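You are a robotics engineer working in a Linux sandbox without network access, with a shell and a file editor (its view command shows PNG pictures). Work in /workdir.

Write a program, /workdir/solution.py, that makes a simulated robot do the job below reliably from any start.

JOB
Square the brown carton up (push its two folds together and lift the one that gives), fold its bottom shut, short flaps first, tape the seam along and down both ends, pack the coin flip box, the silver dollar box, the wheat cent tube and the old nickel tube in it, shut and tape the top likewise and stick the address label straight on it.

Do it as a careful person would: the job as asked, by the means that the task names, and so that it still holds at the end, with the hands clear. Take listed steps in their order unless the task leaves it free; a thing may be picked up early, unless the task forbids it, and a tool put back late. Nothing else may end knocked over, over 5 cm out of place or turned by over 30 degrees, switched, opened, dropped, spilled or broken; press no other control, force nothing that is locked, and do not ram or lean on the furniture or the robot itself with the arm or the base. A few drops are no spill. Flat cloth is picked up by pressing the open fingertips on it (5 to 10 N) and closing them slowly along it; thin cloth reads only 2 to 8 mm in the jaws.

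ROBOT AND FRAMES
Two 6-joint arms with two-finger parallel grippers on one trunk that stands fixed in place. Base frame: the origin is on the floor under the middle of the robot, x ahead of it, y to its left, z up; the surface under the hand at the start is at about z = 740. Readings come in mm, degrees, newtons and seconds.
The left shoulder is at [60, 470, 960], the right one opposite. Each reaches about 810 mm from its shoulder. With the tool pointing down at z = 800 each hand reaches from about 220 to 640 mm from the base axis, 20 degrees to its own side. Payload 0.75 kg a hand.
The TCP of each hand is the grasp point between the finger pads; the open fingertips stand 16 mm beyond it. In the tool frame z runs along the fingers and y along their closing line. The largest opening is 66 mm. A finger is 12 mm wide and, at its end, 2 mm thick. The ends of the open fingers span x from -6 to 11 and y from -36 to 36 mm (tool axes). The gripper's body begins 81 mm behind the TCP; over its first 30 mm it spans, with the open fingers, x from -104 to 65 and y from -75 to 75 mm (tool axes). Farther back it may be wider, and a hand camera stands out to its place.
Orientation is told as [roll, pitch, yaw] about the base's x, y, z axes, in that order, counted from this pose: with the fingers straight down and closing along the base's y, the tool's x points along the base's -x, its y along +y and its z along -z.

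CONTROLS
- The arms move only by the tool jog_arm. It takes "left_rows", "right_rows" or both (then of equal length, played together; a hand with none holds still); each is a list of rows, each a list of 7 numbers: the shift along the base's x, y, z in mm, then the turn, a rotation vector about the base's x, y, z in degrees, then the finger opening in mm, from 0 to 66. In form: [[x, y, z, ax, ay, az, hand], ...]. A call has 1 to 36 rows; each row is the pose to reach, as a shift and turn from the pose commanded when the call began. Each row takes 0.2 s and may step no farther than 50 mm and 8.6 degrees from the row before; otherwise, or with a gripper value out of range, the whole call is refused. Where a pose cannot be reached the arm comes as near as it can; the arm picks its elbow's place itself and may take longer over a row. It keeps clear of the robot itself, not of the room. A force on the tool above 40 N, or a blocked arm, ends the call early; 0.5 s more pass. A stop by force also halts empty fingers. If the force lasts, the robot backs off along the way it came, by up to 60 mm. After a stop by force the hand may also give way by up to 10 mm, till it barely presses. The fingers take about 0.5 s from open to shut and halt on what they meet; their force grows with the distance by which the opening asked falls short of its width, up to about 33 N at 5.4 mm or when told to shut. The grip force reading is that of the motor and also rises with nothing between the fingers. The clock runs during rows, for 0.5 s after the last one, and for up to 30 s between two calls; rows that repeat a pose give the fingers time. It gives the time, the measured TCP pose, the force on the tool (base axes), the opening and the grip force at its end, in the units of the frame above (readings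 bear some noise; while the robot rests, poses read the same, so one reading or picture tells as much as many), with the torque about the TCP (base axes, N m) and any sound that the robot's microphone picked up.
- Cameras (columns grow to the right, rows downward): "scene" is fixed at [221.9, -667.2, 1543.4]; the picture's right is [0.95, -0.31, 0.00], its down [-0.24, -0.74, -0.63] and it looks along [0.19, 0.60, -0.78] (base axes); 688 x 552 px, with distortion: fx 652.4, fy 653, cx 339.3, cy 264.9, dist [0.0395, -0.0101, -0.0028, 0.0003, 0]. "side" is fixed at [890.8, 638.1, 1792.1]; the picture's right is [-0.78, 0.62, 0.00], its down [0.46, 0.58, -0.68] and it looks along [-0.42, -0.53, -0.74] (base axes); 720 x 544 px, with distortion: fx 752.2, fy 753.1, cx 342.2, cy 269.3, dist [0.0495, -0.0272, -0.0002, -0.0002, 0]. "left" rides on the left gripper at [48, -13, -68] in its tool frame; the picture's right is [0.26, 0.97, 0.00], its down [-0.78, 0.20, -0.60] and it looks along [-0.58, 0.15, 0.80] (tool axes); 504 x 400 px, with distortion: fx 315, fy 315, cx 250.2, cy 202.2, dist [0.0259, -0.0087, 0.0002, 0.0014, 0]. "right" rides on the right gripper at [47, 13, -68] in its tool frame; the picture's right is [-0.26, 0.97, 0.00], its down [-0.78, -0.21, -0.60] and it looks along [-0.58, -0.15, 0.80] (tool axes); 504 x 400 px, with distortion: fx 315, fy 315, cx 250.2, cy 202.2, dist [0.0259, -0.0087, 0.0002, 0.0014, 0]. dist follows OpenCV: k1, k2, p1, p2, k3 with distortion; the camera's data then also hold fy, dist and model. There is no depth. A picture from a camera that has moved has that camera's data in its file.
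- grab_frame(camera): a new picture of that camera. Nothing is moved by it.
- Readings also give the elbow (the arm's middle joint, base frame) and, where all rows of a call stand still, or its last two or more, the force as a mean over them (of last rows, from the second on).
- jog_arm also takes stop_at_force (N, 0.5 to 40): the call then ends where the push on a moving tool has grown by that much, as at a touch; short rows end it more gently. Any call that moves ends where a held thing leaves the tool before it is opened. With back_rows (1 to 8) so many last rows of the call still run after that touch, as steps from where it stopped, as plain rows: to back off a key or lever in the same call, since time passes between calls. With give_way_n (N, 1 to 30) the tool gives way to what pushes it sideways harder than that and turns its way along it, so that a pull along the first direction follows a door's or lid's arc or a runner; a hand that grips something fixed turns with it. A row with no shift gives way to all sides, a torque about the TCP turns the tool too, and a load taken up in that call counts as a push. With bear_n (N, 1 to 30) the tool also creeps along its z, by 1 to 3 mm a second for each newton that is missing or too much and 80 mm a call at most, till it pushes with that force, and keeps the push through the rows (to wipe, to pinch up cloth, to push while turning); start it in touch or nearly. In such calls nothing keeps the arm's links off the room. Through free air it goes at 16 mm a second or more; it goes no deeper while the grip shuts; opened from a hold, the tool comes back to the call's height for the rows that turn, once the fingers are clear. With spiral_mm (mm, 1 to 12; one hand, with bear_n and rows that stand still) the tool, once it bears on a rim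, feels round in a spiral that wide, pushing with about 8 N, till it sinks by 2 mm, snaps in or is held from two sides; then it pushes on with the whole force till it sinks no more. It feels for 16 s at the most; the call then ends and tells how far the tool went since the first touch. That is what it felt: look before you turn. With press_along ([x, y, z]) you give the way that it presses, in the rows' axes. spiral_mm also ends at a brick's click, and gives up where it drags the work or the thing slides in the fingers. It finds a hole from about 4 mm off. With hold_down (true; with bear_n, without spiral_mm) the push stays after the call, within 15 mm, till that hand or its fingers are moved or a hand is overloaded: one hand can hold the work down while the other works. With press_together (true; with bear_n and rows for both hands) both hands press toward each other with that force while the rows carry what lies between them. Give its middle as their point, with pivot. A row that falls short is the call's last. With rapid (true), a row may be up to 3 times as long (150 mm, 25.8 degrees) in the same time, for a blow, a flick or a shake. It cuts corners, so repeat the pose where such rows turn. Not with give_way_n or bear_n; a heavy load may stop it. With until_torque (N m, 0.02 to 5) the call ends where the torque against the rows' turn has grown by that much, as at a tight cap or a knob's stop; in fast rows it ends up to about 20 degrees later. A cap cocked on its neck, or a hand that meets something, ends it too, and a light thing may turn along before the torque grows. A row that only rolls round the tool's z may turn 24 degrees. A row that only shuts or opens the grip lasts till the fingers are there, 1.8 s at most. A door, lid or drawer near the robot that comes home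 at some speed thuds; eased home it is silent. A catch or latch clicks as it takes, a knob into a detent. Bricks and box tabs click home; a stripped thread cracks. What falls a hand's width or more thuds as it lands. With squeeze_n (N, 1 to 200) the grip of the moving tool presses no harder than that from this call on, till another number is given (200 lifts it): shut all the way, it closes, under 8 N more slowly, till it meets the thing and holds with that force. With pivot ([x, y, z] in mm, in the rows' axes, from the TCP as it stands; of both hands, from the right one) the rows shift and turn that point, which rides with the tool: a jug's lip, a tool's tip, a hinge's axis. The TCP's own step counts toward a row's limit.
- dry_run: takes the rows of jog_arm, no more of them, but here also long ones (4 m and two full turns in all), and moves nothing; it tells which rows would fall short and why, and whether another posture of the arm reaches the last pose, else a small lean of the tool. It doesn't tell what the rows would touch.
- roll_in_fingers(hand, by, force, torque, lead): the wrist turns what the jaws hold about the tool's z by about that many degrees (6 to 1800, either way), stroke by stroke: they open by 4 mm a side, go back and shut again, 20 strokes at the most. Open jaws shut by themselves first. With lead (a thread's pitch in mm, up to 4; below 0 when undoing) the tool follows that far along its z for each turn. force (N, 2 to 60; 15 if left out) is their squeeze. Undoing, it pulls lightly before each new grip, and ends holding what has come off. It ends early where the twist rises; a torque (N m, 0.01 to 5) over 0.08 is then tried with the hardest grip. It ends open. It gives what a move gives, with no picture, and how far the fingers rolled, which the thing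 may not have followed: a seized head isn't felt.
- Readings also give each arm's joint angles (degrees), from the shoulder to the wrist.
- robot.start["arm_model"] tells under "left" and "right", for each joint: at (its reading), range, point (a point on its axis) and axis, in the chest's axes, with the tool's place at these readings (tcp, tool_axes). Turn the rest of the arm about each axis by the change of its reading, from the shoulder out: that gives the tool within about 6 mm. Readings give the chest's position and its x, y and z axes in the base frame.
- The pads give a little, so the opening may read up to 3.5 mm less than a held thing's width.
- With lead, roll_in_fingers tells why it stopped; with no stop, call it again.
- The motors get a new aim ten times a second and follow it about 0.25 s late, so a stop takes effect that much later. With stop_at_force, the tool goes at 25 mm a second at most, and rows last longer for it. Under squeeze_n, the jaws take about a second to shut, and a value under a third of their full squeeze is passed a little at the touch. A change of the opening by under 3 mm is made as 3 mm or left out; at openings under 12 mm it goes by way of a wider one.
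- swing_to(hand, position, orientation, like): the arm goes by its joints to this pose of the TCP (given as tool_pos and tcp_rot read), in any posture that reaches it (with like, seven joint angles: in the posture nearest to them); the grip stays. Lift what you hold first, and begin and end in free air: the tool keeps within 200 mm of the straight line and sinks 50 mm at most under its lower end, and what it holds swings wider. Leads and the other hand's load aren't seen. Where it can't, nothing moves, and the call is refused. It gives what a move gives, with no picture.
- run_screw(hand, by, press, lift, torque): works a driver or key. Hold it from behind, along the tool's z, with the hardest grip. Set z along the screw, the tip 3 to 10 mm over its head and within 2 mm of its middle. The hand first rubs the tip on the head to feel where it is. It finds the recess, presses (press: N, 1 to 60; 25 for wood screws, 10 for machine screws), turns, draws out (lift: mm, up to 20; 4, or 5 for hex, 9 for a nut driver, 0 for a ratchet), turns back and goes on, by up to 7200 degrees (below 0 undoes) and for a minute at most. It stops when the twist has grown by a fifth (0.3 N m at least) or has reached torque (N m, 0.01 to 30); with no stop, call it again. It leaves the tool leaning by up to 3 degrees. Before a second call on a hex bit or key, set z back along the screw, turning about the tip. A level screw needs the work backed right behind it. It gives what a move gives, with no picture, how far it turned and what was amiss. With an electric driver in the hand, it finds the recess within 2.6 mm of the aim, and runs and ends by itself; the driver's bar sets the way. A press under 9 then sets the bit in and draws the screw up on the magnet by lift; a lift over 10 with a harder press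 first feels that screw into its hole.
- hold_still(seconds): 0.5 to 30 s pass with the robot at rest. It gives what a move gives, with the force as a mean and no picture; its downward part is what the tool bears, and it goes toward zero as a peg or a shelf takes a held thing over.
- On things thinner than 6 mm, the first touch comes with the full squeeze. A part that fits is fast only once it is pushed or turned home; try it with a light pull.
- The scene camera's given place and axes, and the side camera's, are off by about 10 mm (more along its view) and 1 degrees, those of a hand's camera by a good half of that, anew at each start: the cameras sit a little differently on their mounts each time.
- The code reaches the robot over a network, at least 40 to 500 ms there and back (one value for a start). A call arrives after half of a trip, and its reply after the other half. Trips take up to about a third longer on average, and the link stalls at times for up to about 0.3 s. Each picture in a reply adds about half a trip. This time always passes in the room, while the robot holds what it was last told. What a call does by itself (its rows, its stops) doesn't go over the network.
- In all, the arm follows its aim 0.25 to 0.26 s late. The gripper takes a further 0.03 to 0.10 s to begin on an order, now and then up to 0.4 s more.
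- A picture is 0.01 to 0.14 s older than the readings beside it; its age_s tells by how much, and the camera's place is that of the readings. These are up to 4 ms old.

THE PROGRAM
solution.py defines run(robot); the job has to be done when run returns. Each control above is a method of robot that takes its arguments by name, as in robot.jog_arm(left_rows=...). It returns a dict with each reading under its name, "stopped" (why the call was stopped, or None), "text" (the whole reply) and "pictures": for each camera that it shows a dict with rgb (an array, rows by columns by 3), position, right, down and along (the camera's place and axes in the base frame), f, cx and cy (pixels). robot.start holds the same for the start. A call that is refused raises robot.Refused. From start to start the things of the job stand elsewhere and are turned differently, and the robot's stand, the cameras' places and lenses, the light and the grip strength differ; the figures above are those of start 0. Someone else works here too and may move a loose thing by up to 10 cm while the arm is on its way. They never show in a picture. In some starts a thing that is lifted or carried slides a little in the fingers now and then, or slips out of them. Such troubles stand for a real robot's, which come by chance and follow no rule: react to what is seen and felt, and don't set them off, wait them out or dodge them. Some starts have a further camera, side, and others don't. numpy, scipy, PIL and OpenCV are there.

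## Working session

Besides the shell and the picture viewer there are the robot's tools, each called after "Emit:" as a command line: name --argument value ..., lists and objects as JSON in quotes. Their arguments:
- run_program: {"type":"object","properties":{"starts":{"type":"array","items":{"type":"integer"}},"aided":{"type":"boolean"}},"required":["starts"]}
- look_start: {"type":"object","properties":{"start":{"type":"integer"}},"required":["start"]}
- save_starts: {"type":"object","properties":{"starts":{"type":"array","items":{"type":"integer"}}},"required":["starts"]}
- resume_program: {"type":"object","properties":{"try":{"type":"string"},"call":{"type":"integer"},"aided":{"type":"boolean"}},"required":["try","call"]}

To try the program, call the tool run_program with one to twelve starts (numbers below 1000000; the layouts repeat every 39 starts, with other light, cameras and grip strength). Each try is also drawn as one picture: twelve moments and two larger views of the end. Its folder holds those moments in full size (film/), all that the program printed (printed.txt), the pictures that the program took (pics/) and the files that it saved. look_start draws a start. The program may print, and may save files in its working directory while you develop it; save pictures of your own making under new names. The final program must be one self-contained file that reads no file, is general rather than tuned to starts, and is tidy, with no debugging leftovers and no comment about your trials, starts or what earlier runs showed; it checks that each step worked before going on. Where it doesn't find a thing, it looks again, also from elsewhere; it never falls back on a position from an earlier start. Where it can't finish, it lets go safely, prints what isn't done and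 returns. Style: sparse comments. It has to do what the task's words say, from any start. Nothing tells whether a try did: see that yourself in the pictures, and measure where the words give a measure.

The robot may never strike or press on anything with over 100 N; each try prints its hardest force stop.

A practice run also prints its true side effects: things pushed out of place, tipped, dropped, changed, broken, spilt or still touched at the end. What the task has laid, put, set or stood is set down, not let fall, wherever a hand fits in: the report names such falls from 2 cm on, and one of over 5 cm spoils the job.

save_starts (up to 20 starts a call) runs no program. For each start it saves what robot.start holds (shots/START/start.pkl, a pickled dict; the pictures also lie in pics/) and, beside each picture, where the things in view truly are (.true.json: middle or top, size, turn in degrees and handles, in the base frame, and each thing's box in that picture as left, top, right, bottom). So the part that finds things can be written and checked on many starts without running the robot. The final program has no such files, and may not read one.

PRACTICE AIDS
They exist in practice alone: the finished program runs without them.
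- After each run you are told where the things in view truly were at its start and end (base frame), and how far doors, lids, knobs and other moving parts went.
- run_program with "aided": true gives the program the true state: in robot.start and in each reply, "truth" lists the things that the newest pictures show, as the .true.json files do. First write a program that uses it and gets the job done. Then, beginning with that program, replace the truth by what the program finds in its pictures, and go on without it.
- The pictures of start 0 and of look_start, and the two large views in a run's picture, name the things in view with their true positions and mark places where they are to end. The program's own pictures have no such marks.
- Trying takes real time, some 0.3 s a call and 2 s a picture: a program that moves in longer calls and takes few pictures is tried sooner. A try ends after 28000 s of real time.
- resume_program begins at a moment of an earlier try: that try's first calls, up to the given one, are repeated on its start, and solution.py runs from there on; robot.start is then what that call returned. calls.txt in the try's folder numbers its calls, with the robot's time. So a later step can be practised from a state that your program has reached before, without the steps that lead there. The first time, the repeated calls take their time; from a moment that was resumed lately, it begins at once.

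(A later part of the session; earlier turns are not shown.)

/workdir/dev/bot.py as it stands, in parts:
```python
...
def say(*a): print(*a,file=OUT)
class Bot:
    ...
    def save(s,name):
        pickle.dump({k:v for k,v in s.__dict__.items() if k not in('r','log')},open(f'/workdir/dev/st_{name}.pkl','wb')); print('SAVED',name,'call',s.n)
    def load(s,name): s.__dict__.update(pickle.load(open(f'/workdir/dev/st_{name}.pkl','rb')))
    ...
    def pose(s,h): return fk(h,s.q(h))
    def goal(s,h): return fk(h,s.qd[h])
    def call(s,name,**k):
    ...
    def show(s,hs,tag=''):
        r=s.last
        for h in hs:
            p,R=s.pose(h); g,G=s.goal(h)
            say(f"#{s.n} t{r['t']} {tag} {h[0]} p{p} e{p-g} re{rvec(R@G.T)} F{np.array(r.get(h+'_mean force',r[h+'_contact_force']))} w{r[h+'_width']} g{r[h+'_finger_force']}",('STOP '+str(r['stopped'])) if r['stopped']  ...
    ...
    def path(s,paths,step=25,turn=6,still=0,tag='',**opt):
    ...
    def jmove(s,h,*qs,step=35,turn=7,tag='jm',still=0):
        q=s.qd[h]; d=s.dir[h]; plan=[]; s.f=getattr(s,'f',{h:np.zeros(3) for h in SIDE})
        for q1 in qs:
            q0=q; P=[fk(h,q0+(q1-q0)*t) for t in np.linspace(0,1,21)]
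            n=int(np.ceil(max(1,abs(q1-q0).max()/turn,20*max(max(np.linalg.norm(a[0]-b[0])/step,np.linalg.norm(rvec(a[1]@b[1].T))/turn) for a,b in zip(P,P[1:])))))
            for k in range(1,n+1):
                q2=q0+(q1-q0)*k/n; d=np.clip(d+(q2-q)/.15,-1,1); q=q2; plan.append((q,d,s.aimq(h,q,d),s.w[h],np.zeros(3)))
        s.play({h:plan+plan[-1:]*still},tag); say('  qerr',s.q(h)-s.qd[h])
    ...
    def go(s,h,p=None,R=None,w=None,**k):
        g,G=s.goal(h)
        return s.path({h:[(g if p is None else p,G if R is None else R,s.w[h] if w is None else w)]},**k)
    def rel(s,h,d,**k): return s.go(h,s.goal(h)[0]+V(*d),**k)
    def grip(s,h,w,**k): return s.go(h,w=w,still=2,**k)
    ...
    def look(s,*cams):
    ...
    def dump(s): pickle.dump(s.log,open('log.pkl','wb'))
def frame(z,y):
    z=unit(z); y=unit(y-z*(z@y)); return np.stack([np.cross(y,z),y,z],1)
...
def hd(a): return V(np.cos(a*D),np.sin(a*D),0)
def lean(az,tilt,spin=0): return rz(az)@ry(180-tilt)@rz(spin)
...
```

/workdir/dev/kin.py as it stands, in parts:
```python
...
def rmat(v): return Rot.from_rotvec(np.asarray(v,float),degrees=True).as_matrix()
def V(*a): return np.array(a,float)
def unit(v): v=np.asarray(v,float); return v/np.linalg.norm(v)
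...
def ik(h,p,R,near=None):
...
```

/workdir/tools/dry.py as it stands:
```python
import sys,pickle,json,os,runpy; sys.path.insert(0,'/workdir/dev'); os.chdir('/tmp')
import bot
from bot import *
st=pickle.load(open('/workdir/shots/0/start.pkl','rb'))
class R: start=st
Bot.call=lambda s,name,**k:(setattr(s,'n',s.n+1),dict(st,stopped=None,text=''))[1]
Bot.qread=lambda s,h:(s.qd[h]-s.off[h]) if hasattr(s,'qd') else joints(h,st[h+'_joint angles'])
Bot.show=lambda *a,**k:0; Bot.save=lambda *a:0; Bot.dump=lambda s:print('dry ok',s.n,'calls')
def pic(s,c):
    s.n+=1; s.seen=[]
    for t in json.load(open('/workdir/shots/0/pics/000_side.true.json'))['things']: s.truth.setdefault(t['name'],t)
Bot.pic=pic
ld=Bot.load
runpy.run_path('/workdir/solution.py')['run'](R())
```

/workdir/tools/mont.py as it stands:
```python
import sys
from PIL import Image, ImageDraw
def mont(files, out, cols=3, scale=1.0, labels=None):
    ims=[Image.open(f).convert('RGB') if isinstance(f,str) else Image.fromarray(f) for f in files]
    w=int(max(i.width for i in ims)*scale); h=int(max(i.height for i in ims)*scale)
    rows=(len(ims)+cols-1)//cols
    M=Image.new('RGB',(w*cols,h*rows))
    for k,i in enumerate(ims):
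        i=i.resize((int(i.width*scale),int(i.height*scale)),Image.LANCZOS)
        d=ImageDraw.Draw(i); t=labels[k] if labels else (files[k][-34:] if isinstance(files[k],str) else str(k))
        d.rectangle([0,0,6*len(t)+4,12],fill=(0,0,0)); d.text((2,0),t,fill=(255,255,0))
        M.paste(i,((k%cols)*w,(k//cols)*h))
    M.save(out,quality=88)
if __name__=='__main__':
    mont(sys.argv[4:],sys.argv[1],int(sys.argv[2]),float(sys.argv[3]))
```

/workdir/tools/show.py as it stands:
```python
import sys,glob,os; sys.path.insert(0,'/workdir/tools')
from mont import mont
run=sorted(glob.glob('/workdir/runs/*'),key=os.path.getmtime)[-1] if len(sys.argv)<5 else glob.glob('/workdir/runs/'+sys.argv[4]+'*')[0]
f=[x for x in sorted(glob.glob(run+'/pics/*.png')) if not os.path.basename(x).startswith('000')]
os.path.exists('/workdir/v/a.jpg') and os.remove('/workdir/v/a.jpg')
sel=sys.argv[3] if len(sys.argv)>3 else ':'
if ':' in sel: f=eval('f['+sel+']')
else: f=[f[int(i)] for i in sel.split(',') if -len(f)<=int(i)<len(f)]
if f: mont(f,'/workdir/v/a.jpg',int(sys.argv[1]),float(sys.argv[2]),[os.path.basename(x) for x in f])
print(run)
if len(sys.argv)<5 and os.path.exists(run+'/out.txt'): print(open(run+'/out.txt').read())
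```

Emit:
resume_program --try "030_start0" --call 59 --aided true

```text
start 0: the program crashed; ended at 82 s after 0 calls; force stops 0; side effects: none; picture: runs/031_start0/film.png
truly, at the start (base frame, mm): brown carton middle [442.0, -169.0, 742.0], turned -94.0 degrees; coin flip box middle [390.0, 138.0, 768.0], turned -101.0 degrees; brown carton inside top [400.0, -166.0, 818.0], turned -94.0 degrees; silver dollar box middle [300.0, 156.0, 761.0], turned -101.0 degrees; wheat cent tube middle [376.0, 288.0, 762.0], turned -101.0 degrees; old nickel tube middle [364.0, 229.0, 762.0], turned -101.0 degrees; address label middle [564.0, 96.0, 815.0], turned -111.0 degrees; goods board middle [360.0, 207.0, 744.0], turned -101.0 degrees; brown carton left bottom flap middle [362.0, -129.0, 748.0], turned to 0.0 degrees (shut 90.0, open 0.0); brown carton front bottom flap middle [356.0, -164.0, 742.0], turned to 0.0 degrees (shut 90.0, open 0.0); brown carton left wall middle [444.0, -134.0, 748.0], turned to 2.0 degrees (shut 90.0, open 0.0); brown carton back bottom flap middle [347.0, -313.0, 751.0], turned to 0.0 degrees (shut 90.0, open 0.0); brown carton back wall middle [433.0, -319.0, 751.0], turned to 178.0 degrees (shut 90.0, open 0.0); label feeder middle [588.0, 87.0, 777.0], turned -111.0 degrees; brown carton left top flap middle [526.0, -139.0, 748.0], turned to 0.0 degrees (shut 90.0, open 0.0); brown carton right bottom flap middle [348.0, -349.0, 744.0], turned to -0.0 degrees (shut 90.0, open 0.0)
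truly, at the end (base frame, mm): brown carton middle [474.0, -60.0, 864.0], turned 150.0 degrees; coin flip box middle [390.0, 140.0, 768.0], turned -102.0 degrees; brown carton inside top [435.0, -126.0, 906.0], turned 150.0 degrees; silver dollar box middle [300.0, 156.0, 761.0], turned -101.0 degrees; wheat cent tube middle [376.0, 288.0, 762.0], turned -101.0 degrees; old nickel tube middle [364.0, 229.0, 762.0], turned -101.0 degrees; address label middle [564.0, 96.0, 815.0], turned -111.0 degrees; brown carton back bottom flap middle [373.0, -175.0, 950.0], turned to 0.2 degrees (shut 90.0, open 0.0); brown carton right bottom flap middle [326.0, -61.0, 946.0], turned to -0.0 degrees (shut 90.0, open 0.0); brown carton left bottom flap middle [520.0, -174.0, 946.0], turned to 0.0 degrees (shut 90.0, open 0.0); brown carton front bottom flap middle [474.0, -60.0, 950.0], turned to 0.0 degrees (shut 90.0, open 0.0); brown carton back wall middle [373.0, -175.0, 864.0], turned to 101.6 degrees (shut 90.0, open 0.0); brown carton right wall middle [326.0, -62.0, 864.0], turned to 78.4 degrees (shut 90.0, open 0.0); brown carton left wall middle [520.0, -174.0, 864.0], turned to 78.4 degrees (shut 90.0, open 0.0); brown carton back top flap middle [373.0, -175.0, 778.0], turned to 0.0 degrees (shut 90.0, open 0.0); brown carton right top flap middle [326.0, -61.0, 782.0], turned to -0.0 degrees (shut 90.0, open 0.0)
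truly, parts that move: brown carton left bottom flap turns from 90 (shut) to 0 (open) degrees: 0 at the start, 0 to 0 on the way, 0 at the end; brown carton front bottom flap turns from 90 (shut) to 0 (open) degrees: 0 at the start, 0 to 0 on the way, 0 at the end; brown carton left wall turns from 90 (shut) to 0 (open) degrees: 2 at the start, 2 to 78.4 on the way, 78.4 at the end; brown carton back bottom flap turns from 90 (shut) to 0 (open) degrees: 0 at the start, -1.6 to 1.2 on the way, 0.2 at the end; brown carton back wall turns from 90 (shut) to 0 (open) degrees: 178 at the start, 101.6 to 178 on the way, 101.6 at the end; brown carton left top flap turns from 90 (shut) to 0 (open) degrees: 0 at the start, 0 to 0 on the way, 0 at the end; brown carton right bottom flap turns from 90 (shut) to 0 (open) degrees: -0 at the start, -0 to -0 on the way, -0 at the end; brown carton right wall turns from 90 (shut) to 0 (open) degrees: 78.3 at the start, 78.3 to 78.4 on the way, 78.4 at the end
Traceback (most recent call last):
  File "solution.py", line 11, in run
    b.path({'left':[tp(fl(H1,n1,0,140,25),RL),tp(fl(H1,n1,0,50,20),RL)],'right':[tp(fl(H2,n2,0,140,25),RR),tp(fl(H2,n2,0,50,20),RR)]},still=1); b.save('e')
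    ~~~~~~^^^^^^^^^^^^^^^^^^^^^^^^^^^^^^^^^^^^^^^^^^^^^^^^^^^^^^^^^^^^^^^^^^^^^^^^^^^^^^^^^^^^^^^^^^^^^^^^^^^^^^^^^^^^^^^^^^^^^^^^^^^^^^^^^^^^
  File "/workdir/dev/bot.py", line 53, in path
    if margin(q2)<0: raise RuntimeError(f'unreachable {h} {p} {torpy(R)} {q2}')
                     ^^^^^^^^^^^^^^^^^^^^^^^^^^^^^^^^^^^^^^^^^^^^^^^^^^^^^^^^^^
RuntimeError: unreachable right [ 503.9 -187.9 1059.7] [ 4.   0.6 32.1] None
```

```bash
cd /workdir; python3 tools/show.py 3 0.55 -6: | cut -c1-200
```

```text
/workdir/runs/031_start0
[ 30.4  46.2  34.4   4.8 100.9 -17.8]
```

View /workdir/v/a.jpg

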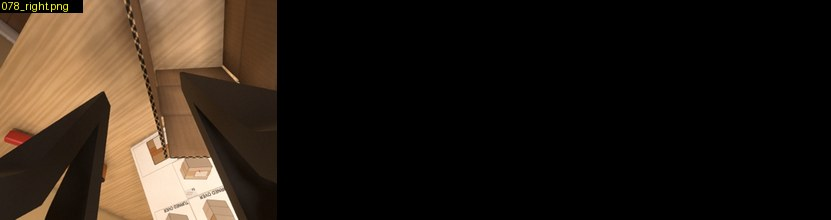

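```bash
cd /workdir; sed -i "s/'right':\[tp(fl(H2,n2,0,140,25),RR),/'right':[tp(fl(H2,n2,0,105,25),lean(45,18)),/" solution.py; python3 tools/dry.py
```

```text
Traceback (most recent call last):
  File "/workdir/tools/dry.py", line 14, in <module>
    runpy.run_path('/workdir/solution.py')['run'](R())
    ~~~~~~~~~~~~~~~~~~~~~~~~~~~~~~~~~~~~~~~~~~~~~^^^^^
  File "/workdir/solution.py", line 15, in run
    b.path({'left':[tp(fl(H1,n1,t,50),RL) for t in Ts],'right':[tp(fl(H2,n2,t,50),RR) for t in Ts]},still=2); say(T,[(tip(h)-fl(H,n,T,50),b.last[h+'_mean force']) for h,H,n in(('left',H1,n1),('right',H2,n2))]); b.look('side')
                                                                                                                                          ~~~~~~^^^^^^^^^^^^^^^^^
KeyError: 'left_mean force'
```

```bash
cd /workdir; sed -i "s/    def goal(s,h)/    def F(s,h): return np.array(s.last.get(h+'_mean force',s.last[h+'_contact_force']))\n    def goal(s,h)/" dev/bot.py; sed -i "s/b.last\[h+'_mean force'\]/b.F(h)/" solution.py; python3 tools/dry.py
```

```text
Traceback (most recent call last):
  File "/workdir/tools/dry.py", line 14, in <module>
    runpy.run_path('/workdir/solution.py')['run'](R())
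    ~~~~~~~~~~~~~~~~~~~~~~~~~~~~~~~~~~~~~~~~~~~~~^^^^^
  File "/workdir/solution.py", line 17, in run
    b.path({'left':[tp(fl(H1,n1,90,140,70),RL)],'right':[tp(fl(H2,n2,90,30,130),RR)]} if 0 else {'left':[tp(fl(H1,n1,90,20,130),RL)],'right':[tp(fl(H2,n2,90,20,130),RR)]},step=12); b.look('side','scene')
    ~~~~~~^^^^^^^^^^^^^^^^^^^^^^^^^^^^^^^^^^^^^^^^^^^^^^^^^^^^^^^^^^^^^^^^^^^^^^^^^^^^^^^^^^^^^^^^^^^^^^^^^^^^^^^^^^^^^^^^^^^^^^^^^^^^^^^^^^^^^^^^^^^^^^^^^^^^^^^^^^^^^^^^^^^^^^^^^
  File "/workdir/dev/bot.py", line 54, in path
    if margin(q2)<0: raise RuntimeError(f'unreachable {h} {p} {torpy(R)} {q2}')
                     ^^^^^^^^^^^^^^^^^^^^^^^^^^^^^^^^^^^^^^^^^^^^^^^^^^^^^^^^^^
RuntimeError: unreachable right [ 502.  -158.  1031.2] [ 5.  0. 49.] None
```

Emit:
resume_program --try "030_start0" --call 59 --aided true

```text
start 0: the program crashed; ended at 96 s after 12 calls; force stops 0; side effects: swap carton front bottom is still touched; swap carton left bottom is still touched; swap carton right bottom is still touched; picture: runs/032_start0/film.png
truly, at the start (base frame, mm): brown carton middle [442.0, -169.0, 742.0], turned -94.0 degrees; coin flip box middle [390.0, 138.0, 768.0], turned -101.0 degrees; brown carton inside top [400.0, -166.0, 818.0], turned -94.0 degrees; silver dollar box middle [300.0, 156.0, 761.0], turned -101.0 degrees; wheat cent tube middle [376.0, 288.0, 762.0], turned -101.0 degrees; old nickel tube middle [364.0, 229.0, 762.0], turned -101.0 degrees; address label middle [564.0, 96.0, 815.0], turned -111.0 degrees; goods board middle [360.0, 207.0, 744.0], turned -101.0 degrees; brown carton left bottom flap middle [362.0, -129.0, 748.0], turned to 0.0 degrees (shut 90.0, open 0.0); brown carton front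 bottom flap middle [356.0, -164.0, 742.0], turned to 0.0 degrees (shut 90.0, open 0.0); brown carton left wall middle [444.0, -134.0, 748.0], turned to 2.0 degrees (shut 90.0, open 0.0); brown carton back bottom flap middle [347.0, -313.0, 751.0], turned to 0.0 degrees (shut 90.0, open 0.0); brown carton back wall middle [433.0, -319.0, 751.0], turned to 178.0 degrees (shut 90.0, open 0.0); label feeder middle [588.0, 87.0, 777.0], turned -111.0 degrees; brown carton left top flap middle [526.0, -139.0, 748.0], turned to 0.0 degrees (shut 90.0, open 0.0); brown carton right bottom flap middle [348.0, -349.0, 744.0], turned to -0.0 degrees (shut 90.0, open 0.0)
truly, at the end (base frame, mm): brown carton middle [459.0, -70.0, 864.0], turned -164.0 degrees; coin flip box middle [390.0, 140.0, 768.0], turned -102.0 degrees; brown carton inside top [479.0, -144.0, 907.0], turned -164.0 degrees; silver dollar box middle [300.0, 156.0, 761.0], turned -101.0 degrees; wheat cent tube middle [376.0, 288.0, 762.0], turned -101.0 degrees; old nickel tube middle [364.0, 229.0, 762.0], turned -101.0 degrees; address label middle [564.0, 96.0, 815.0], turned -111.0 degrees; brown carton left bottom flap middle [511.0, -93.0, 947.0], turned to 3.3 degrees (shut 90.0, open 0.0); brown carton right bottom flap middle [299.0, -153.0, 947.0], turned to 1.7 degrees (shut 90.0, open 0.0); brown carton front bottom flap middle [458.0, -68.0, 950.0], turned to -1.6 degrees (shut 90.0, open 0.0); brown carton back bottom flap middle [352.0, -178.0, 951.0], turned to -0.6 degrees (shut 90.0, open 0.0); brown carton left wall middle [513.0, -96.0, 864.0], turned to 28.3 degrees (shut 90.0, open 0.0); brown carton right wall middle [298.0, -153.0, 864.0], turned to 28.3 degrees (shut 90.0, open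 0.0); brown carton back wall middle [352.0, -178.0, 865.0], turned to 151.7 degrees (shut 90.0, open 0.0); brown carton right top flap middle [298.0, -153.0, 782.0], turned to -0.0 degrees (shut 90.0, open 0.0); brown carton left top flap middle [513.0, -96.0, 782.0], turned to 0.0 degrees (shut 90.0, open 0.0)
truly, parts that move: brown carton left bottom flap turns from 90 (shut) to 0 (open) degrees: 0 at the start, 0 to 7.9 on the way, 3.3 at the end; brown carton front bottom flap turns from 90 (shut) to 0 (open) degrees: 0 at the start, -3.6 to 0 on the way, -1.6 at the end; brown carton left wall turns from 90 (shut) to 0 (open) degrees: 2 at the start, 2 to 78.4 on the way, 28.3 at the end; brown carton back bottom flap turns from 90 (shut) to 0 (open) degrees: 0 at the start, -0.7 to 0.2 on the way, -0.6 at the end; brown carton back wall turns from 90 (shut) to 0 (open) degrees: 178 at the start, 101.6 to 178 on the way, 151.7 at the end; brown carton left top flap turns from 90 (shut) to 0 (open) degrees: 0 at the start, 0 to 0 on the way, 0 at the end; brown carton right bottom flap turns from 90 (shut) to 0 (open) degrees: -0 at the start, -0 to 4.7 on the way, 1.7 at the end; brown carton right wall turns from 90 (shut) to 0 (open) degrees: 78.4 at the start, 28.3 to 78.4 on the way, 28.3 at the end
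SAVED e call 60
SAVED f call 71
Traceback (most recent call last):
  File "solution.py", line 17, in run
    b.path({'left':[tp(fl(H1,n1,90,140,70),RL)],'right':[tp(fl(H2,n2,90,30,130),RR)]} if 0 else {'left':[tp(fl(H1,n1,90,20,130),RL)],'right':[tp(fl(H2,n2,90,20,130),RR)]},step=12); b.look('side','scene')
    ~~~~~~^^^^^^^^^^^^^^^^^^^^^^^^^^^^^^^^^^^^^^^^^^^^^^^^^^^^^^^^^^^^^^^^^^^^^^^^^^^^^^^^^^^^^^^^^^^^^^^^^^^^^^^^^^^^^^^^^^^^^^^^^^^^^^^^^^^^^^^^^^^^^^^^^^^^^^^^^^^^^^^^^^^^^^^^^
  File "/workdir/dev/bot.py", line 54, in path
    if margin(q2)<0: raise RuntimeError(f'unreachable {h} {p} {torpy(R)} {q2}')
                     ^^^^^^^^^^^^^^^^^^^^^^^^^^^^^^^^^^^^^^^^^^^^^^^^^^^^^^^^^^
RuntimeError: unreachable right [ 502.  -158.  1031.2] [ 5.  0. 49.] None
```

```bash
cd /workdir; python3 tools/show.py 3 0.55 -6: | cut -c1-200
```

```text
/workdir/runs/032_start0
[ 30.4  46.2  34.4   4.8 100.9 -17.8]
15 [(array([-3.1, -2. , -0.5]), array([-4. ,  7.4, -1.1])), (array([ 4.1, -6.2,  0.8]), array([12.4,  5.9,  3. ]))]
#62 LOOK brown carton[466, -68, 864] y157 t90, bb=0, bw=108, fb=0, lb=7, lt=0, lw=72, rb=5, rt=-0, rw=72
30 [(array([-4. , -1.5,  0.4]), array([-4.6,  8. , -0.9])), (array([ 6.5, -8.3,  3.8]), array([11.7,  5.1,  4.2]))]
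#64 LOOK brown carton[454, -86, 864] y169 t90, bb=-0, bw=122, fb=-2, lb=8, lt=0, lw=58, rb=5, rt=-0, rw=58
50 [(array([-9.9, -5.5,  5.6]), array([-6.3,  8.8,  2.8])), (array([  9.2, -11.9,   6.1]), array([12. ,  4.1,  5.1]))]
#66 LOOK brown carton[450, -95, 864] y176 t90, bb=-1, bw=136, fb=-3, lb=7, lt=0, lw=44, rb=3, rt=-0, rw=44
70 [(array([-12.7,  -9. ,   5.1]), array([-4.3,  4.8,  2. ])), (array([  8.7, -10. ,   7.3]), array([10. ,  3.6,  4. ]))]
#68 LOOK brown carton[455, -93, 864] y-176 t90, bb=-1, bw=151, fb=-4, lb=6, lt=0, lw=29, rb=2, rt=-0, rw=29
90 [(array([-8.8, -5.6,  2.5]), array([-1.8,  0.7,  2.6])), (array([ 4.7, -5. ,  7.6]), array([5.2, 2.1, 1.4]))]
#70 LOOK brown carton[459, -70, 864] y-164 t90, bb=-1, bw=152, fb=-2, lb=3, lt=0, lw=28, rb=2, rt=-0, rw=28
```

View /workdir/v/a.jpg

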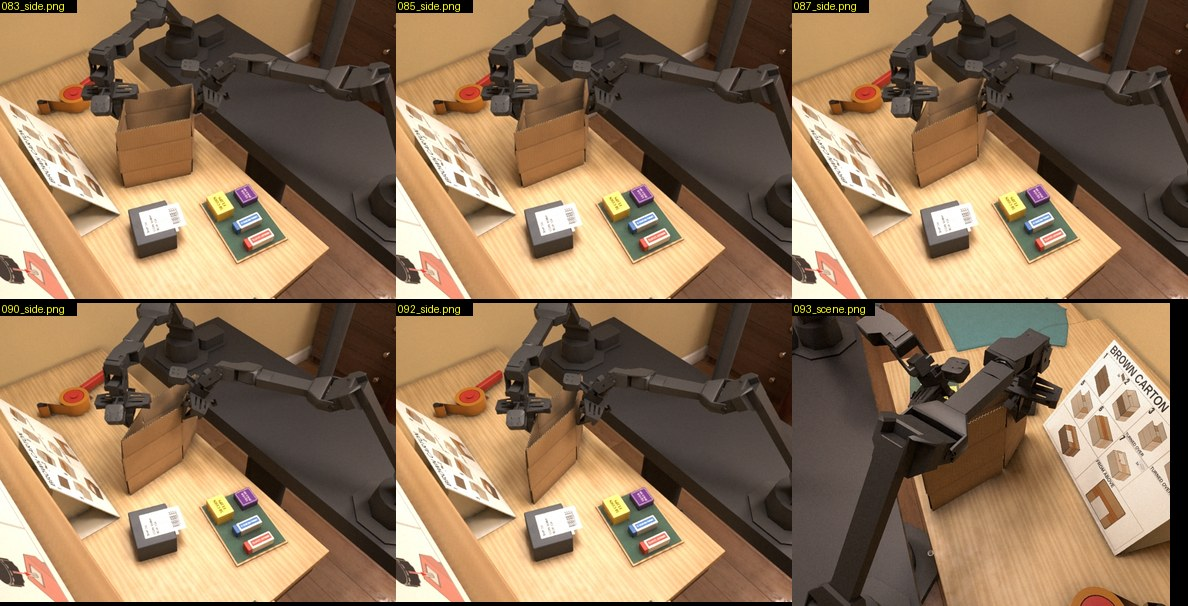

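```bash
cd /workdir; cat > solution.py <<'E'
import sys; sys.path.insert(0,'/workdir/dev')
from bot import *
def run(robot):
    b=Bot(robot,0); b.load('d0'); b.last=robot.start; b.verbose=False
    def tp(p,R,f=V(0,0,0)): return (p-R[:,2]*16,R,66,f)
    def tip(h): p,R=b.pose(h); return p+R[:,2]*16
    def fl(H,n,T,r,off=8): return H+r*(Z*np.cos(T*D)+n*np.sin(T*D))+off*(Z*np.sin(T*D)-n*np.cos(T*D))
    def nf(n,T,F): return F*(n*np.cos(T*D)-Z*np.sin(T*D))
    H1=V(326,-61,908); H2=V(520,-174,908); n1=unit(H2-H1); n2=-n1
    RL=lean(-30,25,0); RR=lean(150,0,180)
    b.path({'left':[tp(fl(H1,n1,0,140,30),RL),tp(fl(H1,n1,0,55,25),RL)],'right':[tp(fl(H2,n2,0,100,30),rmat(15*hd(-50))@RR),tp(fl(H2,n2,0,55,25),RR)]},still=1); b.save('e')
    T0=-5
    for T,F in((0,2),(15,4),(30,4),(50,4),(70,4),(90,4),(100,4)):
        Ts=np.arange(T0+5,T+1,5); T0=T
        b.path({'left':[tp(fl(H1,n1,t,55),RL,nf(n1,t,F)) for t in Ts],'right':[tp(fl(H2,n2,t,55),RR,nf(n2,t,F)) for t in Ts]},still=2); say(T,*[(tip(h)-fl(H,n,T,55)).round(0).tolist()+b.F(h).round(0).tolist() for h,H,n in(('left',H1,n1),('right',H2,n2))]); b.look('side')
    b.pic('scene'); b.save('f')
    b.path({'left':[tp(fl(H1,n1,90,40,45),RL),tp(fl(H1,n1,90,20,100),RL)],'right':[tp(fl(H2,n2,90,40,45),RR),tp(fl(H2,n2,90,30,95),rmat(15*hd(-50))@RR)]},step=12); b.look('side','scene')
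    b.save('g'); b.dump()
E
python3 tools/dry.py
```

```text
dry ok 78 calls
```

Emit:
resume_program --try "030_start0" --call 59 --aided true

```text
start 0: the program ran to its end; ended at 102 s after 19 calls; force stops 0; side effects: swap carton left bottom is still touched; swap carton front bottom is still touched; swap carton back bottom is still touched; swap carton right bottom is still touched; picture: runs/033_start0/film.png
truly, at the start (base frame, mm): brown carton middle [442.0, -169.0, 742.0], turned -94.0 degrees; coin flip box middle [390.0, 138.0, 768.0], turned -101.0 degrees; brown carton inside top [400.0, -166.0, 818.0], turned -94.0 degrees; silver dollar box middle [300.0, 156.0, 761.0], turned -101.0 degrees; wheat cent tube middle [376.0, 288.0, 762.0], turned -101.0 degrees; old nickel tube middle [364.0, 229.0, 762.0], turned -101.0 degrees; address label middle [564.0, 96.0, 815.0], turned -111.0 degrees; goods board middle [360.0, 207.0, 744.0], turned -101.0 degrees; brown carton left bottom flap middle [362.0, -129.0, 748.0], turned to 0.0 degrees (shut 90.0, open 0.0); brown carton front bottom flap middle [356.0, -164.0, 742.0], turned to 0.0 degrees (shut 90.0, open 0.0); brown carton left wall middle [444.0, -134.0, 748.0], turned to 2.0 degrees (shut 90.0, open 0.0); brown carton back bottom flap middle [347.0, -313.0, 751.0], turned to 0.0 degrees (shut 90.0, open 0.0); brown carton back wall middle [433.0, -319.0, 751.0], turned to 178.0 degrees (shut 90.0, open 0.0); label feeder middle [588.0, 87.0, 777.0], turned -111.0 degrees; brown carton left top flap middle [526.0, -139.0, 748.0], turned to 0.0 degrees (shut 90.0, open 0.0); brown carton right bottom flap middle [348.0, -349.0, 744.0], turned to -0.0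 degrees (shut 90.0, open 0.0)
truly, at the end (base frame, mm): brown carton middle [423.0, -57.0, 950.0], turned -167.0 degrees; coin flip box middle [390.0, 140.0, 768.0], turned -102.0 degrees; brown carton inside top [440.0, -140.0, 971.0], turned -167.0 degrees; silver dollar box middle [300.0, 156.0, 761.0], turned -101.0 degrees; wheat cent tube middle [376.0, 288.0, 762.0], turned -101.0 degrees; old nickel tube middle [364.0, 229.0, 762.0], turned -101.0 degrees; address label middle [564.0, 96.0, 815.0], turned -111.0 degrees; brown carton left bottom flap middle [494.0, -120.0, 1018.0], turned to 10.4 degrees (shut 90.0, open 0.0); brown carton front bottom flap middle [421.0, -77.0, 1034.0], turned to -4.4 degrees (shut 90.0, open 0.0); brown carton left wall middle [502.0, -101.0, 939.0], turned to 52.8 degrees (shut 90.0, open 0.0); brown carton right bottom flap middle [286.0, -171.0, 1001.0], turned to 4.9 degrees (shut 90.0, open 0.0); brown carton right wall middle [284.0, -148.0, 922.0], turned to 52.8 degrees (shut 90.0, open 0.0); brown carton back bottom flap middle [363.0, -219.0, 993.0], turned to -5.6 degrees (shut 90.0, open 0.0); brown carton back wall middle [363.0, -192.0, 911.0], turned to 127.2 degrees (shut 90.0, open 0.0); brown carton left top flap middle [503.0, -79.0, 859.0], turned to 0.0 degrees (shut 90.0, open 0.0); brown carton front top flap middle [424.0, -33.0, 867.0], turned to -0.6 degrees (shut 90.0, open 0.0)
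truly, parts that move: brown carton left bottom flap turns from 90 (shut) to 0 (open) degrees: 0 at the start, 0 to 15.2 on the way, 10.4 at the end; brown carton front bottom flap turns from 90 (shut) to 0 (open) degrees: 0 at the start, -10.8 to 0 on the way, -4.4 at the end; brown carton left wall turns from 90 (shut) to 0 (open) degrees: 2 at the start, 2 to 79.8 on the way, 52.8 at the end; brown carton back bottom flap turns from 90 (shut) to 0 (open) degrees: 0 at the start, -10.5 to 0.2 on the way, -5.6 at the end; brown carton back wall turns from 90 (shut) to 0 (open) degrees: 178 at the start, 100.2 to 178 on the way, 127.2 at the end; brown carton left top flap turns from 90 (shut) to 0 (open) degrees: 0 at the start, 0 to 0 on the way, 0 at the end; brown carton right bottom flap turns from 90 (shut) to 0 (open) degrees: -0 at the start, -0 to 14.8 on the way, 4.9 at the end; brown carton right wall turns from 90 (shut) to 0 (open) degrees: 78.4 at the start, 38.9 to 79.8 on the way, 52.8 at the end
SAVED e call 60
SAVED f call 75
SAVED g call 78
```

```bash
cd /workdir; python3 tools/show.py 3 0.55 -9,-7,-5,-4,-2,-1 | cut -c1-200
```

```text
/workdir/runs/033_start0
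0 [4.0, 1.0, 1.0, -3.0, 7.0, -1.0] [-4.0, 5.0, 0.0, 11.0, 7.0, 2.0]
#62 LOOK brown carton[452, -55, 864] y159 t90, bb=0, bw=100, fb=0, lb=4, lt=0, lw=80, rb=2, rt=-0, rw=80
15 [-1.0, -1.0, -1.0, -7.0, 8.0, -1.0] [1.0, -1.0, -1.0, 14.0, 6.0, 3.0]
#64 LOOK brown carton[452, -64, 864] y165 t90, bb=0, bw=106, fb=-0, lb=11, lt=0, lw=74, rb=6, rt=-0, rw=74
30 [4.0, 2.0, -3.0, -5.0, 9.0, -1.0] [-2.0, 3.0, 2.0, 11.0, 6.0, 5.0]
#66 LOOK brown carton[439, -77, 864] y-171 t90, bb=-1, bw=128, fb=-3, lb=8, lt=0, lw=52, rb=5, rt=-0, rw=52
50 [-4.0, -3.0, 1.0, -6.0, 9.0, 2.0] [3.0, -4.0, 3.0, 11.0, 5.0, 5.0]
#68 LOOK brown carton[436, -84, 864] y-167 t90, bb=-4, bw=134, fb=-5, ft=-1, lb=10, lt=0, lw=46, rb=8, rw=46
70 [-11.0, -9.0, 9.0, -4.0, 3.0, 9.0] [10.0, -10.0, 8.0, 12.0, 4.0, 7.0]
#70 LOOK brown carton[436, -88, 864] y-164 t90, bb=-6, bw=139, fb=-7, ft=-2, lb=11, lt=0, lw=41, rb=10, rw=41
90 [-14.0, -11.0, 16.0, -3.0, -1.0, 16.0] [15.0, -14.0, 11.0, 13.0, 4.0, 10.0]
#72 LOOK brown carton[437, -92, 864] y-163 t90, bb=-10, bw=140, fb=-8, ft=-4, lb=12, lt=0, lw=40, rb=14, rw=40
100 [-14.0, -12.0, 21.0, -4.0, 1.0, 18.0] [18.0, -14.0, 15.0, 6.0, -2.0, 17.0]
#74 LOOK brown carton[437, -93, 864] y-162 t90, bb=-10, bw=141, fb=-11, ft=-5, lb=15, lt=0, lw=39, rb=15, rt=-0, rw=39
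#78 LOOK brown carton[423, -57, 950] y-167 t105, bb=-6, bw=127, fb=-4, ft=-1, lb=10, lt=0, lw=53, rb=5, rw=53
```

View /workdir/v/a.jpg

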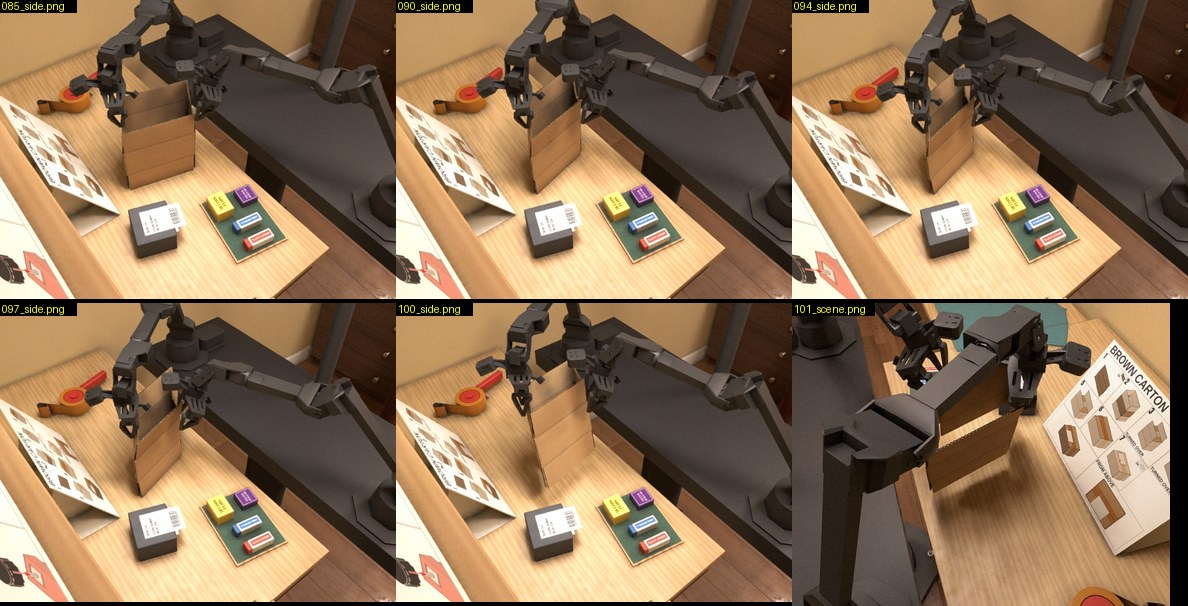

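```bash
cd /workdir; cat > solution.py <<'E'
import sys; sys.path.insert(0,'/workdir/dev')
from bot import *
def run(robot):
    b=Bot(robot,0); b.load('d0'); b.last=robot.start; b.verbose=False
    def e(n,T): return Z*np.cos(T*D)+n*np.sin(T*D)
    def pin(H,n,T,r,sg,w=0,f=V(0,0,0)): return (H+r*e(n,T),frame(-e(n,T),sg*e(n,T+90)),w,f)
    for name,sg in(('right bottom',1),('left bottom',-1)):
        b.pic('side'); t=b.truth['brown carton '+name+' flap']; H=V(*t['pivot']); n=unit(np.cross(t['axis'],Z)); 
        say(H,n,ik('right',*pin(H,n,0,45,sg)[:2]),ik('right',*pin(H,n,45,45,sg)[:2]))
        p,R=pin(H,n,0,97,sg)[:2]
        b.path({'right':[(V(420,-170,1025),b.goal('right')[1],30),(p,R,30),pin(H,n,0,48,sg,30)]},still=1); b.grip('right',0); b.look('side')
        T0=0
        for T in(10,20,30,45):
            Ts=np.arange(T0+5,T+1,5); T0=T
            b.path({'right':[pin(H,n,t,48,sg,0,-2*Z) for t in Ts]},still=2); b.show(['right']); say(np.array(b.last['right_torque'])*100); b.look('side')
        b.path({'right':[pin(H,n,t,48,sg,30) for t in(45,40,35)]+[pin(H,n,35,100,sg,30)]},still=1,step=12); b.rel('right',(0,0,40)); b.look('side')
        b.go('right',V(400,-170,1030),pin(H,n,0,45,sg)[1])
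    b.pic('scene'); b.save('g'); b.dump()
E
python3 tools/dry.py; grep "^\[" /tmp/out.txt | tail -12
```

```text
[ 4.6 41.2 68.7 71.3 75.3 90.4]
[-43.4  61.5  59.9 -55.9  41.  178.4] [  5.4  28.9 116.7   0.   34.4 -81. ]
[-43.4  61.5  59.9 -55.9  41.   -1.6] [  5.4  28.9 116.7   0.   34.4 -81. ]
[  76.2   36.1  120.3 -100.8   85.3   66.9] [  76.2   36.1  120.3 -100.8   85.3 -113.1]
[  76.2   36.1  120.3 -100.8   85.3 -113.1] [  76.2   36.1  120.3 -100.8   85.3 -113.1]
[  76.2   36.1  120.3 -100.8   85.3   66.9] [  76.2   36.1  120.3 -100.8   85.3 -113.1]
[ 30.4  46.2  34.4   4.8 100.9 -17.8]
[ 30.4  46.2  34.4   4.8 100.9 -17.8]
[ 30.4  46.2  34.4   4.8 100.9 -17.8]
[326. -61. 908.] [ 0.8 -0.7  0. ] [  57.    27.4   71.3    0.    81.2 -171.7] [ 36.6  32.3  77.3  44.   84.4 157.8]Traceback (most recent call last):
  File "/workdir/tools/dry.py", line 14, in <module>
    runpy.run_path('/workdir/solution.py')['run'](R())
    ~~~~~~~~~~~~~~~~~~~~~~~~~~~~~~~~~~~~~~~~~~~~~^^^^^
  File "/workdir/solution.py", line 11, in run
    b.path({'right':[(V(420,-170,1025),b.goal('right')[1],30),(p,R,30),pin(H,n,0,48,sg,30)]},still=1); b.grip('right',0); b.look('side')
    ~~~~~~^^^^^^^^^^^^^^^^^^^^^^^^^^^^^^^^^^^^^^^^^^^^^^^^^^^^^^^^^^^^^^^^^^^^^^^^^^^^^^^^^^^^^^^^^^^
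  File "/workdir/dev/bot.py", line 54, in path
    if margin(q2)<0: raise RuntimeError(f'unreachable {h} {p} {torpy(R)} {q2}')
                     ^^^^^^^^^^^^^^^^^^^^^^^^^^^^^^^^^^^^^^^^^^^^^^^^^^^^^^^^^^
RuntimeError: unreachable right [ 331.5  -67.4 1006.2] [   0.     0.  -125.4] [  56.    26.    63.4    0.    90.6 -178.6]
```

```bash
cd /workdir; sed -i "s/(('right bottom',1),('left bottom',-1))/(('right bottom',-1),('left bottom',1))/" solution.py; sed -i "s/    s.n+=1; s.seen=\[\]/    s.n+=1; s.seen=[]/" tools/dry.py; rm /tmp/out.txt; python3 tools/dry.py; grep "^\[" /tmp/out.txt | grep -v "^\[.*\]$" ; grep "^\[...\. " /tmp/out.txt
```

```text
dry ok 92 calls
[326. -61. 908.] [ 0.8 -0.7  0. ] [57.  27.4 71.3  0.  81.2  8.3] [ 36.6  32.3  77.3  44.   84.4 -22.2]
```

Emit:
resume_program --try "030_start0" --call 59 --aided true

```text
start 0: the program ran to its end; ended at 117 s after 33 calls; force stops 0; side effects: none; picture: runs/034_start0/film.png
truly, at the start (base frame, mm): brown carton middle [442.0, -169.0, 742.0], turned -94.0 degrees; coin flip box middle [390.0, 138.0, 768.0], turned -101.0 degrees; brown carton inside top [400.0, -166.0, 818.0], turned -94.0 degrees; silver dollar box middle [300.0, 156.0, 761.0], turned -101.0 degrees; wheat cent tube middle [376.0, 288.0, 762.0], turned -101.0 degrees; old nickel tube middle [364.0, 229.0, 762.0], turned -101.0 degrees; address label middle [564.0, 96.0, 815.0], turned -111.0 degrees; goods board middle [360.0, 207.0, 744.0], turned -101.0 degrees; brown carton left bottom flap middle [362.0, -129.0, 748.0], turned to 0.0 degrees (shut 90.0, open 0.0); brown carton front bottom flap middle [356.0, -164.0, 742.0], turned to 0.0 degrees (shut 90.0, open 0.0); brown carton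 left wall middle [444.0, -134.0, 748.0], turned to 2.0 degrees (shut 90.0, open 0.0); brown carton back bottom flap middle [347.0, -313.0, 751.0], turned to 0.0 degrees (shut 90.0, open 0.0); brown carton back wall middle [433.0, -319.0, 751.0], turned to 178.0 degrees (shut 90.0, open 0.0); label feeder middle [588.0, 87.0, 777.0], turned -111.0 degrees; brown carton left top flap middle [526.0, -139.0, 748.0], turned to 0.0 degrees (shut 90.0, open 0.0); brown carton right bottom flap middle [348.0, -349.0, 744.0], turned to -0.0 degrees (shut 90.0, open 0.0)
truly, at the end (base frame, mm): brown carton middle [470.0, -56.0, 864.0], turned 151.0 degrees; coin flip box middle [390.0, 140.0, 768.0], turned -102.0 degrees; brown carton inside top [432.0, -122.0, 906.0], turned 151.0 degrees; silver dollar box middle [300.0, 156.0, 761.0], turned -101.0 degrees; wheat cent tube middle [376.0, 288.0, 762.0], turned -101.0 degrees; old nickel tube middle [364.0, 229.0, 762.0], turned -101.0 degrees; address label middle [564.0, 96.0, 815.0], turned -111.0 degrees; brown carton back bottom flap middle [377.0, -179.0, 950.0], turned to -1.4 degrees (shut 90.0, open 0.0); brown carton left bottom flap middle [511.0, -164.0, 944.0], turned to 18.9 degrees (shut 90.0, open 0.0); brown carton right bottom flap middle [336.0, -69.0, 945.0], turned to 18.1 degrees (shut 90.0, open 0.0); brown carton front bottom flap middle [470.0, -55.0, 950.0], turned to -1.5 degrees (shut 90.0, open 0.0); brown carton back wall middle [378.0, -179.0, 864.0], turned to 97.8 degrees (shut 90.0, open 0.0); brown carton left wall middle [521.0, -172.0, 864.0], turned to 82.2 degrees (shut 90.0, open 0.0); brown carton right wall middle [326.0, -62.0, 864.0], turned to 82.2 degrees (shut 90.0, open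 0.0); brown carton back top flap middle [378.0, -178.0, 778.0], turned to 0.2 degrees (shut 90.0, open 0.0); brown carton left top flap middle [521.0, -172.0, 782.0], turned to 0.0 degrees (shut 90.0, open 0.0)
truly, parts that move: brown carton left bottom flap turns from 90 (shut) to 0 (open) degrees: 0 at the start, 0 to 42.4 on the way, 18.9 at the end; brown carton front bottom flap turns from 90 (shut) to 0 (open) degrees: 0 at the start, -5.1 to 0 on the way, -1.5 at the end; brown carton left wall turns from 90 (shut) to 0 (open) degrees: 2 at the start, 2 to 82.2 on the way, 82.2 at the end; brown carton back bottom flap turns from 90 (shut) to 0 (open) degrees: 0 at the start, -6.3 to 0.2 on the way, -1.4 at the end; brown carton back wall turns from 90 (shut) to 0 (open) degrees: 178 at the start, 97.8 to 178 on the way, 97.8 at the end; brown carton left top flap turns from 90 (shut) to 0 (open) degrees: 0 at the start, 0 to 0 on the way, 0 at the end; brown carton right bottom flap turns from 90 (shut) to 0 (open) degrees: -0 at the start, -0.4 to 41 on the way, 18.1 at the end; brown carton right wall turns from 90 (shut) to 0 (open) degrees: 78.4 at the start, 78.4 to 82.2 on the way, 82.2 at the end
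SAVED g call 92
```

```bash
cd /workdir; python3 tools/show.py 3 0.55 -10,-9,-7,-3,-2,-1 | cut -c1-200
```

```text
/workdir/runs/034_start0
[326. -61. 908.] [ 0.8 -0.7  0. ] [57.  27.4 71.3  0.  81.2  8.3] [ 36.6  32.3  77.3  44.   84.4 -22.2]
#63 LOOK brown carton[474, -59, 864] y150 t90, bb=0, bt=-0, bw=102, fb=0, ft=0, lb=0, rb=-0, rt=-0, rw=78
#64 t89.8  r p[333.  -67.8 955.4] e[ 0.7 -1.3  0.1] re[-0.2 -0.3 -0.1] F[4.  6.1 2.2] w2.4 g33.2 
[-34.   4.   4.]
#65 LOOK brown carton[474, -59, 864] y151 t90, bb=0, bt=-0, bw=101, fb=0, ft=1, lb=0, rb=9, rt=-0, rw=79
#66 t91.5  r p[338.6 -72.6 953.4] e[ 0.3 -0.8  0.2] re[-0.1 -0.2 -0.1] F[-0.9 -0.8  3.5] w2.4 g33.3 
[ -1. -35.  -9.]
#67 LOOK brown carton[475, -59, 864] y150 t90, bb=-1, bt=0, bw=101, fb=0, ft=1, lb=0, rb=18, rt=-0, rw=79
#68 t93.0  r p[344.9 -77.7 950.3] e[ 0.9 -0.9  0.8] re[-0.1 -0.4 -0. ] F[0.5 0.2 4.5] w2.4 g33.4 
[-35. -17.   1.]
#69 LOOK brown carton[475, -59, 864] y150 t90, bb=-3, bt=0, bw=101, fb=0, ft=1, lb=0, rb=27, rt=-0, rw=79
#70 t94.8  r p[352.2 -84.4 943.2] e[ 0.8 -1.   1.2] re[ 0.  -0.3 -0.1] F[0.8 0.2 5.2] w2.7 g32.8 
[-41. -24.  10.]
#71 LOOK brown carton[474, -59, 864] y150 t90, bb=-6, bt=0, bw=101, fb=0, lb=0, lw=79, rb=41, rt=-0, rw=79
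#74 LOOK brown carton[478, -62, 864] y150 t90, bb=-2, bt=0, bw=99, fb=0, lb=0, lw=81, rb=18, rt=-0, rw=81
[ 527. -177.  908.] [-0.8  0.6  0. ] [ 32.1  44.1  42.2   0.   93.7 -19. ] [ 50.4  38.   67.2 -46.1  78.9  10.4]
#79 LOOK brown carton[477, -62, 864] y151 t90, bb=-2, bt=0, bw=99, fb=0, ft=1, lb=0, lt=0, lw=81, rb=18
#80 t106.0  r p[ 521.  -172.8  956.3] e[ 0.5 -1.   1. ] re[ 0.1  0.1 -0.4] F[7.8 5.6 3.1] w2.4 g33.4 
[11. 22.  0.]
#81 LOOK brown carton[477, -62, 864] y151 t90, bb=-2, bt=0, bw=99, fb=0, ft=1, lb=9, lt=0, lw=81, rb=18
#82 t107.6  r p[ 514.4 -167.1  954.6] e[ 0.2 -0.4  1.5] re[ 0.3 -0.  -0.2] F[6.6 5.6 2.3] w2.4 g32.7 
[11. 29. -5.]
#83 LOOK brown carton[477, -61, 864] y151 t90, bb=-1, bt=0, bw=99, fb=-0, ft=1, lb=18, lt=0, lw=81, rb=18
#84 t109.2  r p[ 508.3 -161.9  951.3] e[0.  0.1 1.7] re[ 0.3  0.  -0.2] F[5.7 6.  2. ] w2.4 g33.1 
[23. 25.  0.]
#85 LOOK brown carton[476, -61, 864] y151 t90, bb=-1, bt=0, bw=99, fb=-2, ft=1, lb=28, lt=0, lw=81, rb=18
#86 t111.0  r p[ 499.7 -154.9  943.7] e[-0.9  0.7  1.7] re[ 0.3 -0.2  0.1] F[-0.2 -0.   4.7] w2.4 g33.3 
[35. 18. 17.]
#87 LOOK brown carton[476, -60, 864] y151 t90, bb=-1, bw=99, fb=-5, ft=1, lb=42, lt=0, lw=81, rb=18, rw=81
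#90 LOOK brown carton[470, -56, 864] y151 t90, bb=-1, bw=98, fb=-2, ft=1, lb=19, lt=0, lw=82, rb=18, rw=82
```

View /workdir/v/a.jpg

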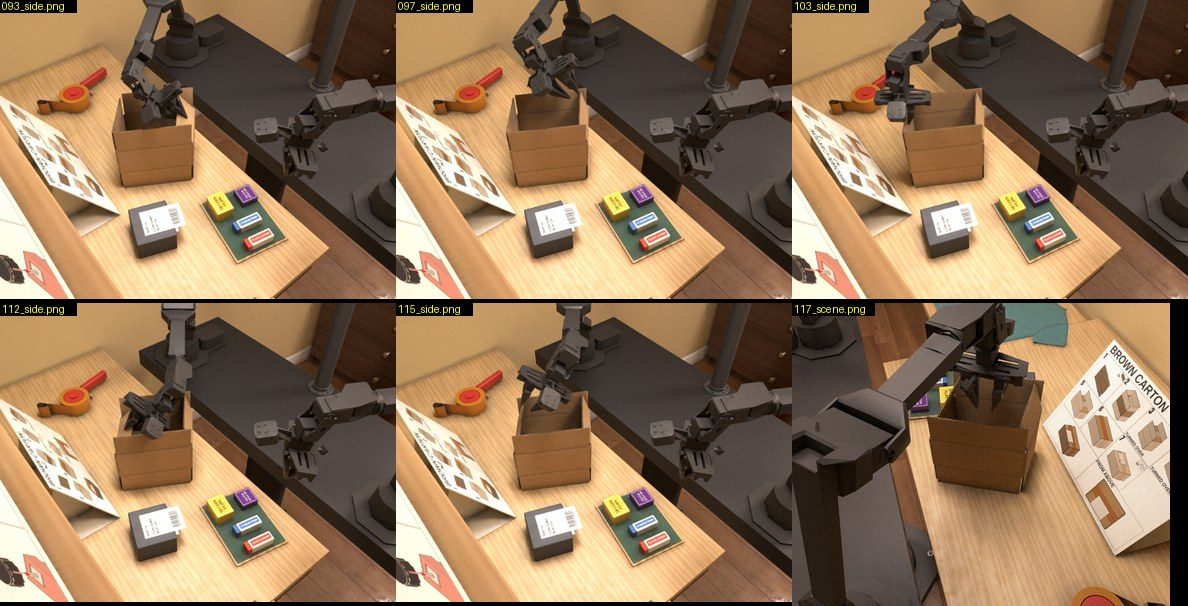

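```bash
cd /workdir; cp dev/st_g.pkl dev/st_g1.pkl; cat > dev/fold.py <<'E'
from bot import *
def fold(b,name,sg,Tsw,Tend,M,r=56,lat=0,watch=True):
    b.pic('side'); t=b.truth['brown carton '+name+' flap']; H=V(*t['pivot']); n=unit(np.cross(t['axis'],Z)); T0=t['now']; H=H+lat*np.cross(Z,n)
    def e(T): return Z*np.cos(T*D)+n*np.sin(T*D)
    def pin(T,r,w=0,f=V(0,0,0)): return (H+r*e(T),frame(-e(T),sg*e(T+90)),w,f)
    def tip(T,tl,w,k=1):
        R=frame(-e(tl),sg*e(tl+90)); p=H+(r-16)*e(T)-1.75*e(T+90); h=.25*np.cos(T*D)
        return (p-R@V(0,-sg*w/2,16),R,w,k*M/(r-16)*(h*n-Z)/(np.sin(T*D)+h*np.cos(T*D)))
    g,G=b.goal('right'); p,R=pin(T0,97)[:2]; top=H[2]+115
    b.jmove('right',ik('right',V(*(.5*(g+p))[:2],top),R)); b.path({'right':[(p,R,30),pin(T0,r,30)]},still=1); b.grip('right',0)
    b.path({'right':[pin(t,r,0,-2*Z) for t in np.linspace(T0,Tsw,int((Tsw-T0)/5)+2)[1:]]})
    def rep(T):
        if watch: b.show(['right'],f'T{T}'); b.look('side')
    b.path({'right':[tip(Tsw+2*i,Tsw-5*i,w,min(1,.4*i)) for i,w in((1,13),(2,20),(3,28),(4,36),(5,44),(6,50))]},still=2); rep(Tsw+12)
    Ts=np.arange(Tsw+17,86,5)
    b.path({'right':[tip(T,max(0,Tsw-30-3*i),56) for i,T in enumerate(Ts)]},still=2); rep(Ts[-1])
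    b.path({'right':[tip(T,0,56) for T in np.linspace(Ts[-1],Tend,6)[1:]]},still=2); rep(Tend)
    b.path({'right':[tip(Tend-25,0,56,0),(tip(Tend-25,0,56,0)[0]+85*Z,tip(Tend,0,56)[1],56)]},step=12); b.look('side')
E
cat > solution.py <<'E'
import sys; sys.path.insert(0,'/workdir/dev')
from fold import *
def run(robot):
    b=Bot(robot,0); b.load('g1'); b.last=robot.start; b.verbose=False
    fold(b,'left bottom',1,42,115,350)
    fold(b,'right bottom',-1,42,115,350)
    b.pic('scene'); b.save('h'); b.dump()
E
sed -i "s/    for t in json.load.*/    for t in json.load(open('\/workdir\/shots\/0\/pics\/000_side.true.json'))['things']: s.truth.setdefault(t['name'],t)/" tools/dry.py; python3 tools/dry.py
```

```text
dry ok 119 calls
```

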